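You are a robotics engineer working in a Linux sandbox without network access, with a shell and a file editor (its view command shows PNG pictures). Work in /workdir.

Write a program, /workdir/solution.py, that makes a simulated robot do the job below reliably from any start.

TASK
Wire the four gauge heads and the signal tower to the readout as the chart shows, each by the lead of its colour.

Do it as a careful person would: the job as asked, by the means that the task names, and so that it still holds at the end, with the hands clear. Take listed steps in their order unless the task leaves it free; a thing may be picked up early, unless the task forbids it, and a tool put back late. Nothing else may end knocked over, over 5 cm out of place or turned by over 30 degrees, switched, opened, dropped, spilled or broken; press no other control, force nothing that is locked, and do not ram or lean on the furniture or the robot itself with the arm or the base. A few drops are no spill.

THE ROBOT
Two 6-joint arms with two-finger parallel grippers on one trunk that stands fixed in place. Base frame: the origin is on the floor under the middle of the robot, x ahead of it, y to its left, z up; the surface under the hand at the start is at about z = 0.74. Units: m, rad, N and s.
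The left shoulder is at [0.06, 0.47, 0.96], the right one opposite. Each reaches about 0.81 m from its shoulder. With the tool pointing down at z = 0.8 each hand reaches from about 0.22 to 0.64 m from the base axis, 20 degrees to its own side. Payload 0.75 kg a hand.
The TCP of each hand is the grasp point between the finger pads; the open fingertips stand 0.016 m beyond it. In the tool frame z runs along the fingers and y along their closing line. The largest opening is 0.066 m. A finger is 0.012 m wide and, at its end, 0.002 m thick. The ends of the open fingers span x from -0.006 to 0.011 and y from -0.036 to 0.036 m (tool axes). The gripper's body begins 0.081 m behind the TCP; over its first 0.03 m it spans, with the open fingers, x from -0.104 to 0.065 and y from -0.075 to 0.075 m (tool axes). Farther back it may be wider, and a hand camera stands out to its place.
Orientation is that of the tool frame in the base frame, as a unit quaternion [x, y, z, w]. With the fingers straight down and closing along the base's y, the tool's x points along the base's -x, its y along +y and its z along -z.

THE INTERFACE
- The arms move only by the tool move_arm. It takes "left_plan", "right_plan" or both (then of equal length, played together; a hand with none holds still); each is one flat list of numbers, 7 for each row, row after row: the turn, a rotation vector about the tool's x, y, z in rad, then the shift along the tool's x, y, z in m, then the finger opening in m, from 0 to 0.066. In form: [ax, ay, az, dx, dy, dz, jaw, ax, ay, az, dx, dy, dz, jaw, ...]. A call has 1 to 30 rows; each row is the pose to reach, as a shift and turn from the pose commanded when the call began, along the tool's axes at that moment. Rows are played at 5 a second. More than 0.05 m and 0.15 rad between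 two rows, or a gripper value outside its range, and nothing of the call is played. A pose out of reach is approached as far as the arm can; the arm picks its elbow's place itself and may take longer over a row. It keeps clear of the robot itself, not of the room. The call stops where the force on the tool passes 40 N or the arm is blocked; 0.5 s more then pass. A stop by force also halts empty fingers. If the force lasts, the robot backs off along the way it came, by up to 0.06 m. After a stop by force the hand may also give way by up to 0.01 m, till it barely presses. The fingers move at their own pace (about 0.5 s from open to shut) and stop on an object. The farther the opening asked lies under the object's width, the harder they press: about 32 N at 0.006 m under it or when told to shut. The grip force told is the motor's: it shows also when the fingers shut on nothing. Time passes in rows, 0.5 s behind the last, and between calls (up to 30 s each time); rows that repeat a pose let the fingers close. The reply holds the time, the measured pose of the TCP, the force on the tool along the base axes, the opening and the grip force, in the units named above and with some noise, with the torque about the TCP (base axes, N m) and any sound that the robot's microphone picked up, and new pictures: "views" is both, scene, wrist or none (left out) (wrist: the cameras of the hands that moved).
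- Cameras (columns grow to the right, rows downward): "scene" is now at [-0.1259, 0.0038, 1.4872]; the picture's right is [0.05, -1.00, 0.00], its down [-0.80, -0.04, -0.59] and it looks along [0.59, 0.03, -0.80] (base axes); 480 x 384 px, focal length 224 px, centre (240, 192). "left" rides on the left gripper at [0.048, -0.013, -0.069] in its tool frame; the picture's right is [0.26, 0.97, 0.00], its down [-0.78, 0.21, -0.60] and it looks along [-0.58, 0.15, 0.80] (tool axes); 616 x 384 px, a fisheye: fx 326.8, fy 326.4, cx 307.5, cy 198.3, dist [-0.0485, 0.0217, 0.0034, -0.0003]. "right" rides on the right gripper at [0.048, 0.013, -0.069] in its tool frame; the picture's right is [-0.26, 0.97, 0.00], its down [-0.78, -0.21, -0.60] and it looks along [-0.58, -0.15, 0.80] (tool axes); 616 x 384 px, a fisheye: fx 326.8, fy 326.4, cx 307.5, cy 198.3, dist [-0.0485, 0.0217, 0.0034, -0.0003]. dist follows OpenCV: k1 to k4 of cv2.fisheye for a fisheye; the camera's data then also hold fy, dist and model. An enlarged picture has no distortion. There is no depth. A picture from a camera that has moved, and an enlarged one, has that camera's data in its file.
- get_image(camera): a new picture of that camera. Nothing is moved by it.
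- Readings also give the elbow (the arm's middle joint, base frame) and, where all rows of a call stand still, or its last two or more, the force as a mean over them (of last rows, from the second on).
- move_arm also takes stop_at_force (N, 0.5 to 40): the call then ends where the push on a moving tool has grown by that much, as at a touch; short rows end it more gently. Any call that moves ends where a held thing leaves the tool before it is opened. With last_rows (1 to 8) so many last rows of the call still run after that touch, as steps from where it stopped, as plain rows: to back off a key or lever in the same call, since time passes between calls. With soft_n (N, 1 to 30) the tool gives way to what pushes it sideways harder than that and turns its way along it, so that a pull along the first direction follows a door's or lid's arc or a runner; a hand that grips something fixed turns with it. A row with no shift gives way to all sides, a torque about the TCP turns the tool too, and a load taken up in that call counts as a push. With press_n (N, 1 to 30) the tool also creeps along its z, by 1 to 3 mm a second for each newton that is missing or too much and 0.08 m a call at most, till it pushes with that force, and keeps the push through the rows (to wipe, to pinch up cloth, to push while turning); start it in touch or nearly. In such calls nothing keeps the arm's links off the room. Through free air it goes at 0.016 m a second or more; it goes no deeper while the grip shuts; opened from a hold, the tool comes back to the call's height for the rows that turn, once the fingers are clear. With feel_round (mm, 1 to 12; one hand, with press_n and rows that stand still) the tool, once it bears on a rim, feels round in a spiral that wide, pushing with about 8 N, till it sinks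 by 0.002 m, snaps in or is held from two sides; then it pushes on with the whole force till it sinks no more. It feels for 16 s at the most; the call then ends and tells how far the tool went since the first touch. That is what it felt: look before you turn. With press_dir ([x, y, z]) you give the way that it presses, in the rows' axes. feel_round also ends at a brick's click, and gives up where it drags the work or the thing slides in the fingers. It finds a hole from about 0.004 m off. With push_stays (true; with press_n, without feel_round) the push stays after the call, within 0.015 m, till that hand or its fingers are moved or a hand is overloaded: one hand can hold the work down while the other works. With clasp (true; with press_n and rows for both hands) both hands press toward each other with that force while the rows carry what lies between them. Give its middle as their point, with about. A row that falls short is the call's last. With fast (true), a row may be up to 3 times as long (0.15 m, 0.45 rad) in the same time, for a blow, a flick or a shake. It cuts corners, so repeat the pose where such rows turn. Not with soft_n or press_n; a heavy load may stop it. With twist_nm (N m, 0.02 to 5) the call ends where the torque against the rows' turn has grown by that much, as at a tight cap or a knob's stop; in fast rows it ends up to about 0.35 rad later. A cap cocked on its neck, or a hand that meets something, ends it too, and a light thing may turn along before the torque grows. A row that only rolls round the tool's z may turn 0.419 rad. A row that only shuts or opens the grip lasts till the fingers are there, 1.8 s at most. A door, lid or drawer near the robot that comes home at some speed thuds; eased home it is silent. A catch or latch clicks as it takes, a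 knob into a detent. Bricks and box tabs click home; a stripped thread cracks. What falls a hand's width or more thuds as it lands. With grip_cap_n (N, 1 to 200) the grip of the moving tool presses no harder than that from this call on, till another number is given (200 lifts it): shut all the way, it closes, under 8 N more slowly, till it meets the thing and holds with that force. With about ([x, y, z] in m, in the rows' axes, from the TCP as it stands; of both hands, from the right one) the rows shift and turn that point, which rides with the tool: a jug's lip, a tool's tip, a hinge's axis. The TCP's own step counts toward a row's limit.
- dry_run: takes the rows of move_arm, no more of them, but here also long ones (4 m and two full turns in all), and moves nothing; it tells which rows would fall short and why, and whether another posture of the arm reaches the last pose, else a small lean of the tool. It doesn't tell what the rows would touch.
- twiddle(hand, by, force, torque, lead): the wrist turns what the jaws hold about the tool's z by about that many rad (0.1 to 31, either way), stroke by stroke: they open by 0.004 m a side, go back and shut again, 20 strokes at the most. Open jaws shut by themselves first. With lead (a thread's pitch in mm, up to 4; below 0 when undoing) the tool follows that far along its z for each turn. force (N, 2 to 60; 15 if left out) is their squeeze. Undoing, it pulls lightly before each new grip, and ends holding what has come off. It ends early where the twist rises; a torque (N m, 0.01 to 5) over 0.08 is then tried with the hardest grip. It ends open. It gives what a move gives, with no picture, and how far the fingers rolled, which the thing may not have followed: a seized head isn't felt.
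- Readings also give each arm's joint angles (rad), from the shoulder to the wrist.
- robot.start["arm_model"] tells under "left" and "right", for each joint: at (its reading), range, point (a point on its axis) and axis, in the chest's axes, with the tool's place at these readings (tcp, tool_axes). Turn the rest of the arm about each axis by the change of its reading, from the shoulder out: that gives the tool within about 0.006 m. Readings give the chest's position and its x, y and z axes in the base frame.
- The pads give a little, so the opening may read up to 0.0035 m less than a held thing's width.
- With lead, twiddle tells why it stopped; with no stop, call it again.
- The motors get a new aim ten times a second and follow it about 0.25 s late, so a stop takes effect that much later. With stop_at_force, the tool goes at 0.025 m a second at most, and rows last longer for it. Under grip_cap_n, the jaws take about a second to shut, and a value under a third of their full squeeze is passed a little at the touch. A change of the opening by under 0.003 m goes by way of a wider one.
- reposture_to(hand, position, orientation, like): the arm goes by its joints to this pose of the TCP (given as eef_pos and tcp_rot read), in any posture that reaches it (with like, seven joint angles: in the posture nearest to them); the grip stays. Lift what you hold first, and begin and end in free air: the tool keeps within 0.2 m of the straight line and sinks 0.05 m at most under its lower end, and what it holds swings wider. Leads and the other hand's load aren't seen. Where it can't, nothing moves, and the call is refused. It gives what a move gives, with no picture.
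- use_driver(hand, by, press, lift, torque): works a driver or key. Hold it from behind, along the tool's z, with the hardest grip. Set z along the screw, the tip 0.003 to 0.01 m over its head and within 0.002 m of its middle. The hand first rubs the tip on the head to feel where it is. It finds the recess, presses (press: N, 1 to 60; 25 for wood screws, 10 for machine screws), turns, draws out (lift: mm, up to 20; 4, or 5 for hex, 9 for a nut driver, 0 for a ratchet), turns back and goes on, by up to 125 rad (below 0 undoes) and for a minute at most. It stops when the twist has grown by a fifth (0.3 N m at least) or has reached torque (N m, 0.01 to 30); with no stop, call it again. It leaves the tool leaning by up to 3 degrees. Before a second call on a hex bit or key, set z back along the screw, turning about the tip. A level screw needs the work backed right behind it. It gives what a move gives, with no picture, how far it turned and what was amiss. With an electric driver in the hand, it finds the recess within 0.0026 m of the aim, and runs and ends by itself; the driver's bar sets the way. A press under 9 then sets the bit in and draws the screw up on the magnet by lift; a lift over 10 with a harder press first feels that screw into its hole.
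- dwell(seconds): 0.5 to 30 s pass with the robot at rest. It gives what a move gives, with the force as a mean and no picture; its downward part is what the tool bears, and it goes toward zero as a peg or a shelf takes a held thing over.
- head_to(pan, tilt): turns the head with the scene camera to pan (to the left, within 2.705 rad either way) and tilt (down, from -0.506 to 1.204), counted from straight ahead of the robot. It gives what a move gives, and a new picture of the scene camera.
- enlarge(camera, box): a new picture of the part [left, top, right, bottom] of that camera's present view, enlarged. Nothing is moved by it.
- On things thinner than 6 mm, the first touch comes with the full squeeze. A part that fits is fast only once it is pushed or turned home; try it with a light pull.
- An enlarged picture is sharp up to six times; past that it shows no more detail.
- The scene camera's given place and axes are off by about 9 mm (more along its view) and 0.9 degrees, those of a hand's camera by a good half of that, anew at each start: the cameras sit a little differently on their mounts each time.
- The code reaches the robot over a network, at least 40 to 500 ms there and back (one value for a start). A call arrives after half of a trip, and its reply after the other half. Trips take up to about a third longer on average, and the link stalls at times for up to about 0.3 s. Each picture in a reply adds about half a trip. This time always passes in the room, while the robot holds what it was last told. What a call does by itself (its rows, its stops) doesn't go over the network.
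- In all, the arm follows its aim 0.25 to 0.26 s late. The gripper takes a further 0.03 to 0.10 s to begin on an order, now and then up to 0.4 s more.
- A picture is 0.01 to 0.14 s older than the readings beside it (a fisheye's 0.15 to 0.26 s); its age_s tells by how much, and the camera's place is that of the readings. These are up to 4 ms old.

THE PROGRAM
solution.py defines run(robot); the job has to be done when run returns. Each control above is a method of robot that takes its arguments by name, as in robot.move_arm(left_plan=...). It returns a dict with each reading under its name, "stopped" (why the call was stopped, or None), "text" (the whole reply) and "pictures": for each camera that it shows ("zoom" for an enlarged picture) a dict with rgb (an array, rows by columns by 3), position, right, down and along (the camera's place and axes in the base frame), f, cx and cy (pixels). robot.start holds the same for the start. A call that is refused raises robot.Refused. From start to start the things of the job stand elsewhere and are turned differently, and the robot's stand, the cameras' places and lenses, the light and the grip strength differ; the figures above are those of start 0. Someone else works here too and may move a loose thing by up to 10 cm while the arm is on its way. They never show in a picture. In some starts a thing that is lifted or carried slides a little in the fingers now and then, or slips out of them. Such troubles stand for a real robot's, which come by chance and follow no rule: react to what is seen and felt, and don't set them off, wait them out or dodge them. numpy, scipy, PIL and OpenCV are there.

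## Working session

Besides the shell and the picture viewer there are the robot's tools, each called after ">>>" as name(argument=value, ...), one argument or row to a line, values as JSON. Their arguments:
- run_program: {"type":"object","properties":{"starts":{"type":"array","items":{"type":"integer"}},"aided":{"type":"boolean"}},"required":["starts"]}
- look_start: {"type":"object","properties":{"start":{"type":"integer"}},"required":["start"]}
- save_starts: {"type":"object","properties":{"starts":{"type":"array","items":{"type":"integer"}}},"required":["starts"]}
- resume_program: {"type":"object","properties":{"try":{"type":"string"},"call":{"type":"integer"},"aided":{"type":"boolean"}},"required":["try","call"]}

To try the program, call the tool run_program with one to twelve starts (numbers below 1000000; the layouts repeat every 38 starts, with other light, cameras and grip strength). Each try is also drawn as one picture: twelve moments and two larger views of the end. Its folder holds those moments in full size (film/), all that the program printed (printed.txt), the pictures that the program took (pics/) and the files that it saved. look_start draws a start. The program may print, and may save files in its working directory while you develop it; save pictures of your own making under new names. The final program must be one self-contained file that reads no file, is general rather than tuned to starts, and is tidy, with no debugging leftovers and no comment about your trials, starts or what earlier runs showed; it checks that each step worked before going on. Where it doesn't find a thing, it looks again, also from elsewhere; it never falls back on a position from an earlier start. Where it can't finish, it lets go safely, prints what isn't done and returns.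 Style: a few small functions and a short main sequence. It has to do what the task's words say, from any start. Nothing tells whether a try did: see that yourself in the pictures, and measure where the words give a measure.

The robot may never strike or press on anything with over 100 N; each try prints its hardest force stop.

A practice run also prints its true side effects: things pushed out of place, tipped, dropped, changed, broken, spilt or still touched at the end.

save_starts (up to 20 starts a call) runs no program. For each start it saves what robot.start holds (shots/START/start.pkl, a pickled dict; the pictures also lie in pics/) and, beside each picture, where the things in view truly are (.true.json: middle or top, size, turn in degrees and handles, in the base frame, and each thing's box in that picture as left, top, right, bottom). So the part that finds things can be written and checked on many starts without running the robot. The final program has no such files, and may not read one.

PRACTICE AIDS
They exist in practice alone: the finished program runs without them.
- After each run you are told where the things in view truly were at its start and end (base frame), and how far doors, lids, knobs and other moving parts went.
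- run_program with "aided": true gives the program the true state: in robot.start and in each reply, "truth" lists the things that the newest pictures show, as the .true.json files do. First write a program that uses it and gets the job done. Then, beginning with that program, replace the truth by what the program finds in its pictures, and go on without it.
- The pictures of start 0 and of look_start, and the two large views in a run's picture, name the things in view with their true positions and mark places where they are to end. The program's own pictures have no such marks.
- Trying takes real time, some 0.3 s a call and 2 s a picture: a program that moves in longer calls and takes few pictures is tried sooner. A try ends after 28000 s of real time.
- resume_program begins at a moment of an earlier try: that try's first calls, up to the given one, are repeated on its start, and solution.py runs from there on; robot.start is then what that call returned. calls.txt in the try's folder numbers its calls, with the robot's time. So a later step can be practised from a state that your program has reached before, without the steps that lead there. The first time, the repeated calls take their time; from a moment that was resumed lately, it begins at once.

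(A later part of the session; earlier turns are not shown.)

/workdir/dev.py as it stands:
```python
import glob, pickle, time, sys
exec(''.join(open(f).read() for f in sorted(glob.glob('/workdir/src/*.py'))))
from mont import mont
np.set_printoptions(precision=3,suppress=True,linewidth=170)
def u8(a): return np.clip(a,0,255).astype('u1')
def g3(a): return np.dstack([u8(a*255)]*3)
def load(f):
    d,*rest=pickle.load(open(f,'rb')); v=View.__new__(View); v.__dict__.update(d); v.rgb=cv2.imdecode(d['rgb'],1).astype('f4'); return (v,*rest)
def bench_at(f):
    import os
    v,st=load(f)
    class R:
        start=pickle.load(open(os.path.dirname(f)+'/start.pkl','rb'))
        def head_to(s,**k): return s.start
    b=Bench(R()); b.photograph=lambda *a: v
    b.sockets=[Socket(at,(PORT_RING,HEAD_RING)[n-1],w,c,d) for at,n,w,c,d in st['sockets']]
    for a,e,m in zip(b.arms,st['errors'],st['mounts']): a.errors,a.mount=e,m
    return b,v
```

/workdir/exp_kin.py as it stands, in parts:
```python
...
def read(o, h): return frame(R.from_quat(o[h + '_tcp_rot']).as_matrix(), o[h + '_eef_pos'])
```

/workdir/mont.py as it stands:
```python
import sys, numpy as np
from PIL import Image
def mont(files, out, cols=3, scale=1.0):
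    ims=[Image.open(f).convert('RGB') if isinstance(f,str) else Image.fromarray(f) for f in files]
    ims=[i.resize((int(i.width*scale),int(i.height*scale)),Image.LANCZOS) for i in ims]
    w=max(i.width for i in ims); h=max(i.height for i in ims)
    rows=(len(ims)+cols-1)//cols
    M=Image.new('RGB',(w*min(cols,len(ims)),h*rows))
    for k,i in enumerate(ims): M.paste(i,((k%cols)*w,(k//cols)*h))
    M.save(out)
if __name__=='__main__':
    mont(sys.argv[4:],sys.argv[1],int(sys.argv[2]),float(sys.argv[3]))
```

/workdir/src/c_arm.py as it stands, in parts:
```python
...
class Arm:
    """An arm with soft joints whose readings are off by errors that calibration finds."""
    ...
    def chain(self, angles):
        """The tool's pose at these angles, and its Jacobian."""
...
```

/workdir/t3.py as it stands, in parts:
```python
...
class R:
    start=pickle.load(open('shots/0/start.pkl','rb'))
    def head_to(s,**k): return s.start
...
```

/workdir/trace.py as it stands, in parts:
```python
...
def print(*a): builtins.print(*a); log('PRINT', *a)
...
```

```bash
cd /workdir && python3 mont.py tmp/m.png 3 0.7 runs/014_start6/v00[345]*.jpg; cat > st.py <<'E'
from dev import *
import re
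np.set_printoptions(precision=1)
for d in sys.argv[1:]:
    L=open(d+'/out.txt').read().split('MOVE ')[1:]
    print(d)
    for m in L:
        pl=re.findall(r'plug v\S+ \(\S+ \S+ (\S+) .*? f (\S+) hand in plug \((\S+) (\S+) (\S+) y(\S+) r\S+ t(\S+)\)',m); rg=re.findall(r'ring(\d) \S+ \(\S+ \S+ (\S+) .*? d \((\S+) (\S+) \S+ y(\S+).* f (\S+)',m)
        print('  ',m[:9].ljust(9),'z',*[p[0]+'/'+p[1] for p in pl[:2]],'held',*['(%s %s %s %s)%s'%(*p[2:5],p[6],p[1]) for p in pl[2:5:2]],'ring',*['%s:%s(%s %s y%s)%s'%r for r in rg[:2]])
E
python3 st.py runs/012_* runs/014_start[24]
```

```text
runs/012_start0
   right bla z 747.1/0.65 747.3/0.76 held (-16.4 0.4 -4.7 23.0)0.63 (-17.9 0.7 -2.9 18.5)0.70 ring 1:771.2(0.3 -0.0 y-0.3)0.60 1:770.9(-0.2 -0.1 y0.0)0.53
   right bla z 746.6/0.66 747.4/0.67 held (-17.5 0.3 -4.8 23.4)0.58 (-19.2 0.8 -3.0 18.9)0.65 ring 2:770.9(-0.3 0.1 y0.6)0.76 2:770.5(0.2 -0.2 y0.2)0.69
   right red z 746.8/0.85 746.9/0.84 held (-18.7 0.5 -3.7 18.5)0.75 (-18.8 0.5 -3.5 18.8)0.76 ring 1:770.8(0.7 0.1 y-0.9)0.69 1:770.8(0.1 -0.0 y-0.4)0.56
   right red z 746.4/0.88 746.4/0.87 held (-18.4 0.7 -5.1 19.8)0.79 (-18.2 0.5 -5.2 20.0)0.79 ring 2:770.7(-0.1 0.2 y0.8)0.74 2:770.9(-0.2 -0.1 y0.1)0.74
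   left yell z 746.9/0.88 746.8/0.88 held (-19.2 -0.7 -5.1 17.9)0.72 (-18.9 -0.5 -5.2 18.2)0.69 ring 1:770.7(0.3 0.7 y-0.8)0.88 1:770.8(0.3 -0.1 y-0.3)0.83
   left yell z 747.1/0.87 746.9/0.88 held (-17.3 -0.7 -4.2 19.3)0.68 (-17.5 -0.6 -4.0 19.4)0.68 ring 2:769.4(0.8 0.6 y-0.4)1.00 2:769.3(0.1 0.1 y0.1)0.81
   left blue z 746.5/0.77 747.1/0.75 held (-17.4 -0.5 -6.3 19.1)0.65 (-17.0 0.0 -6.7 19.0)0.58 ring 1:770.6(0.6 0.6 y-0.2)1.00 1:770.9(-0.1 0.1 y-0.0)0.83
   right gre z 745.9/0.74 745.9/0.74 held (-18.1 0.7 -5.1 21.1)0.73 (-18.2 0.8 -5.0 20.9)0.73 ring 1:771.1(-0.2 0.0 y-0.1)0.69 1:771.1(0.2 0.0 y-0.4)0.58
   right gre z 745.8/0.58 745.9/0.57 held (-18.2 0.4 -5.6 18.5)0.81 (-18.4 0.5 -5.6 18.3)0.77 ring 2:770.4(0.7 -0.5 y0.1)0.80 2:770.4(0.1 0.2 y-0.1)0.71
runs/014_start2
   right bla z 746.5/0.76 746.9/0.78 held (-16.8 0.6 -5.7 26.1)0.73 (-16.8 0.6 -5.7 26.0)0.81 ring 1:771.7(0.7 0.9 y-0.0)0.65 1:771.5(-0.5 0.1 y-0.0)0.64
   right bla z 746.2/0.76 746.4/0.76 held (-17.3 0.6 -4.0 19.2)0.64 (-17.3 0.6 -4.0 19.3)0.70 ring 2:770.6(-0.1 -0.2 y0.6)0.85 2:770.8(-0.1 -0.0 y0.2)0.78
   right gre z 745.5/0.72 745.7/0.67 held (-15.0 0.7 -5.6 18.5)0.69 (-15.2 0.8 -5.5 18.0)0.73 ring 2:770.4(0.3 -0.0 y0.4)0.87 2:770.3(0.3 -0.2 y0.0)0.75
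   left blue z 745.2/0.74 744.8/0.69 held (-17.3 -0.4 -3.9 19.1)0.66 (-17.4 -0.4 -3.8 19.0)0.69 ring 1:770.6(-0.2 0.3 y-0.4)0.85 1:770.9(0.2 0.2 y0.0)0.64
   right gre z 745.8/0.70 745.8/0.65 held (-14.6 1.0 -5.6 19.4)0.69 (-14.7 1.0 -5.4 19.4)0.71 ring 1:771.2(0.2 0.7 y-0.6)0.62 1:771.0(-0.3 0.1 y-0.0)0.62
   left yell z 745.8/0.86 746.1/0.86 held (-18.4 -0.5 -5.8 18.8)0.71 (-17.9 -0.4 -6.1 19.0)0.69 ring 1:770.8(-0.4 0.5 y-0.4)0.90 1:770.8(-0.0 0.0 y0.1)0.61
   left yell z 745.6/0.88 745.3/0.86 held (-20.7 -0.7 -2.5 13.6)0.66 (-20.6 -0.6 -2.5 13.9)0.67 ring 2:770.6(0.1 0.2 y0.1)1.00 2:770.6(0.0 -0.2 y0.0)0.80
runs/014_start4
   right bla z 746.9/0.67 747.4/0.67 held (-14.5 0.1 -5.9 23.5)0.56 (-15.9 0.4 -4.3 19.1)0.61 ring 1:771.4(1.6 -0.1 y-0.3)0.74 1:771.4(-0.4 -0.1 y-0.3)0.53
   left red  z 747.5/0.88 747.3/0.88 held (-20.7 -0.3 -1.9 18.0)0.73 (-20.5 0.1 -2.1 17.7)0.75 ring 1:771.4(0.1 -1.2 y-0.6)0.85 1:771.4(0.1 -0.1 y-0.0)0.78
   left yell z 746.8/0.88 746.9/0.88 held (-18.3 -0.1 -5.1 19.2)0.83 (-18.0 -0.0 -5.2 19.4)0.76 ring 1:771.2(0.4 -0.9 y-0.5)0.93 1:771.1(0.1 -0.0 y-0.2)0.69
   left yell z 746.7/0.88 746.5/0.88 held (-21.4 -0.1 -4.5 13.7)0.73 (-21.2 -0.2 -4.8 13.7)0.71 ring 2:770.9(0.5 -0.9 y-0.1)0.93 2:770.2(0.0 0.1 y0.1)0.83
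   left blue z 747.0/0.76 747.2/0.74 held (-18.1 -0.1 -3.4 17.9)0.72 (-17.9 0.1 -3.5 17.9)0.69 ring 1:771.6(0.5 -1.8 y-0.8)0.89 1:771.5(-0.6 0.6 y0.0)0.82
   right bla z 748.3/0.52 750.1/0.56 held (-16.0 0.3 -3.5 21.4)0.36 (-18.2 0.8 0.3 19.6)0.60 ring 2:771.9(-1.3 -1.6 y-0.1)1.00 2:772.0(0.3 0.4 y-0.2)0.65
   left blue z 747.1/0.78 747.3/0.79 held (-19.4 -0.2 -4.9 18.8)0.76 (-19.3 -0.1 -5.2 18.5)0.78 ring 2:770.6(1.2 1.0 y0.2)0.94 2:771.0(0.1 -1.4 y-0.4)0.81
   right gre z 745.6/0.77 745.3/0.77 held (-17.5 0.5 -5.1 19.8)0.73 (-17.3 0.5 -5.2 19.7)0.74 ring 2:770.7(1.3 -0.7 y-0.1)0.76 2:771.2(-0.2 -0.0 y-0.1)0.58
   right gre z 745.5/0.82 745.3/0.83 held (-17.5 0.4 -4.2 19.8)0.71 (-17.4 0.6 -4.2 19.9)0.69 ring 1:771.5(2.0 -0.1 y-0.5)0.67 1:771.9(-0.0 0.1 y-0.0)0.53
   left yell z 747.1/0.88 747.3/0.88 held (-19.0 -0.2 -4.6 27.4)0.83 (-18.7 0.0 -4.6 26.8)0.74 ring 1:771.5(0.2 -1.1 y-0.4)0.86 1:771.7(-0.1 0.2 y0.1)0.75
```

View /workdir/tmp/m.png

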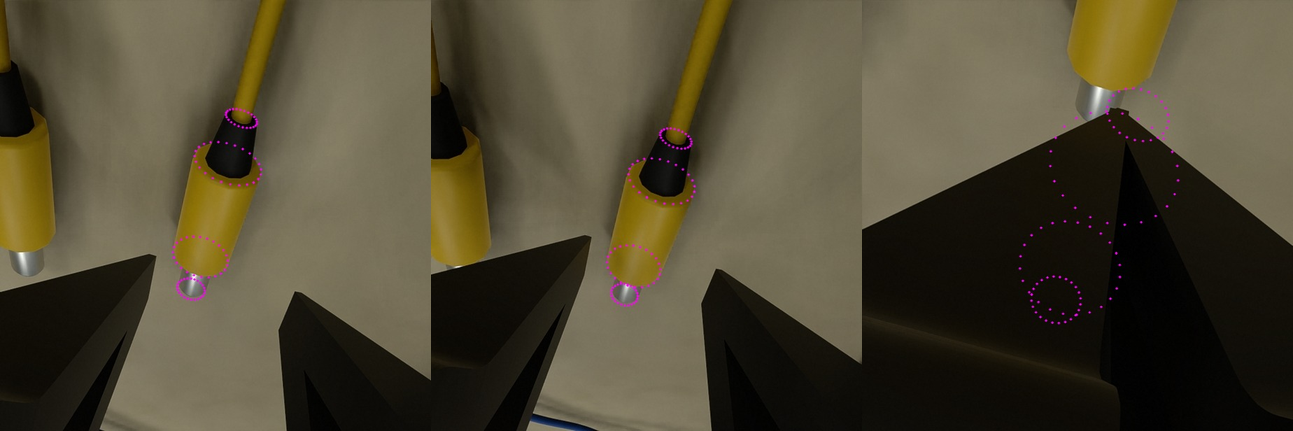

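```bash
cd /workdir && cat > t6.py <<'E'
from dev import *
class R: start=pickle.load(open('shots/0/start.pkl','rb'))
a=Arm(R,'right'); X=[];Y=[]
for tag,q0,q,qc,o in pickle.load(open('runs/010_start0/rec.pkl','rb')):
    J=a.chain(q)[1]; tau=-J.T@np.r_[o['right_torque'],o['right_force']]; X.append(qc-q); Y.append(tau)
X=np.array(X);Y=np.array(Y)
ims=[]
for j in range(6):
    im=np.full((300,300,3),255,'u1'); s=140/abs(Y[:,j]).max(); cv2.line(im,(0,150),(300,150),(0,0,0)); cv2.line(im,(150,0),(150,300),(0,0,0))
    for k,(x,y) in enumerate(zip(X[:,j],Y[:,j])): cv2.circle(im,(int(150+x*2500),int(150-y*s)),3,(255,0,0) if 19<=k<=22 else (0,0,255),-1)
    cv2.putText(im,'j%d max %.2f'%(j+1,abs(Y[:,j]).max()),(5,20),0,.5,(0,0,0)); ims.append(im); print(j,np.polyfit(X[:,j],Y[:,j],1))
mont(ims,'tmp/m.png',6,1)
E
python3 t6.py
```

```text
Traceback (most recent call last):
  File "/workdir/t6.py", line 4, in <module>
    for tag,q0,q,qc,o in pickle.load(open('runs/010_start0/rec.pkl','rb')):
        ^^^^^^^^^^^^^
ValueError: too many values to unpack (expected 5)
```

View /workdir/tmp/m.png

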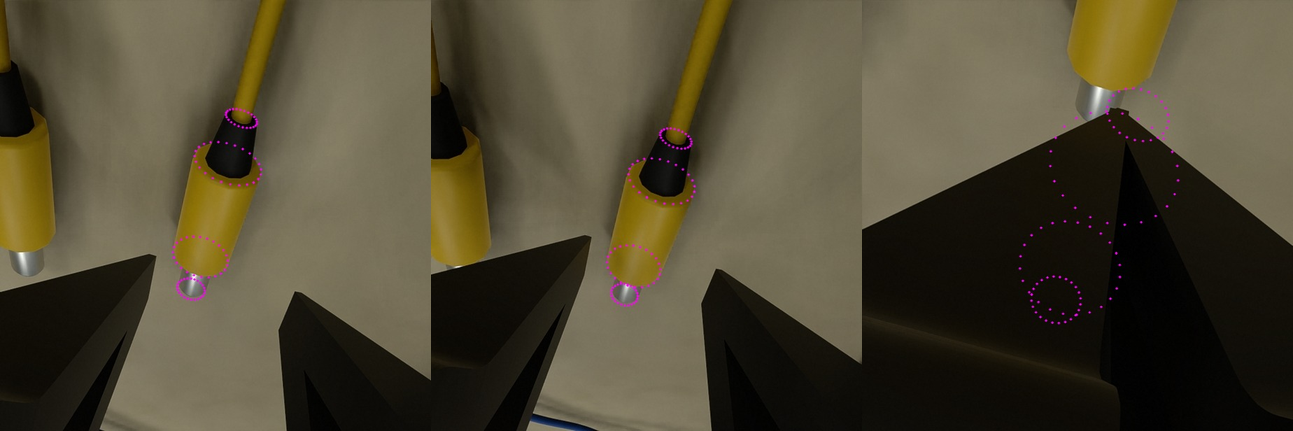

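```bash
cd /workdir && grep -n "rec" runs/010_start0/solution.py | tail -2 | cut -c1-250; sed -i "s/for tag,q0,q,qc,o in/for tag,q0,q,qc,F,T in/; s/o\['right_torque'\],o\['right_force'\]/T,F/" t6.py; python3 t6.py
```

```text
91:        q0 = s.q(); super().send(G, **kw); s.rec.append((kw.get('tag'), q0, s.q(), s.K.ik(s.cmd, s.q()), s.b.o))
141:    b.save(); pickle.dump((a.rec, robot.start['arm_model']), open('rec.pkl', 'wb'))Traceback (most recent call last):
  File "/workdir/t6.py", line 4, in <module>
    for tag,q0,q,qc,F,T in pickle.load(open('runs/010_start0/rec.pkl','rb')):
        ^^^^^^^^^^^^^^^
ValueError: too many values to unpack (expected 6)
```

View /workdir/tmp/m.png

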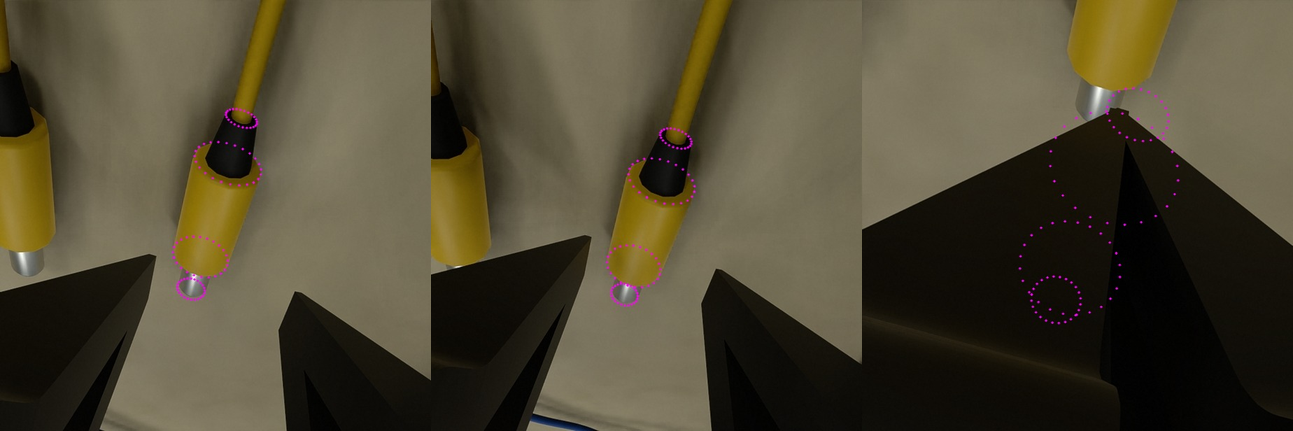

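```bash
cd /workdir && sed -i "s/for tag,q0,q,qc,F,T in \(.*\):/for tag,q0,q,qc,o in \1[0]:/; s/np.r_\[T,F\]/np.r_[o['right_torque'],o['right_force']]/" t6.py; cat >> t6.py <<'E'
np.set_printoptions(precision=1)
A=np.c_[X,np.ones(len(X))]; C=np.linalg.lstsq(A,Y,rcond=None)[0]; print(C.T); np.set_printoptions(precision=2); print((A@C-Y).std(0))
E
python3 t6.py
```

```text
0 [66.142  0.173]
1 [111.69  -0.25]
2 [226.693  -0.323]
3 [45.022  0.259]
4 [103.596  -0.023]
5 [ 6.903 -0.009]
[[ 62.7  13.   -8.8  13.2 -11.7   5.9   0.2]
 [ -2.4  98.6 127.4  23.4  -5.9 -20.6   0.3]
 [  1.2   3.6 165.1  32.1  80.8  -0.2   0.1]
 [ 14.2   5.8  12.7  15.8   4.4   8.9   0.1]
 [ -5.3 -25.8  68.7  14.6  59.3   7.5   0. ]
 [ -0.8  -0.   -0.4   4.7   1.9   5.1   0. ]]
[0.26 0.89 0.44 0.09 0.24 0.02]
```

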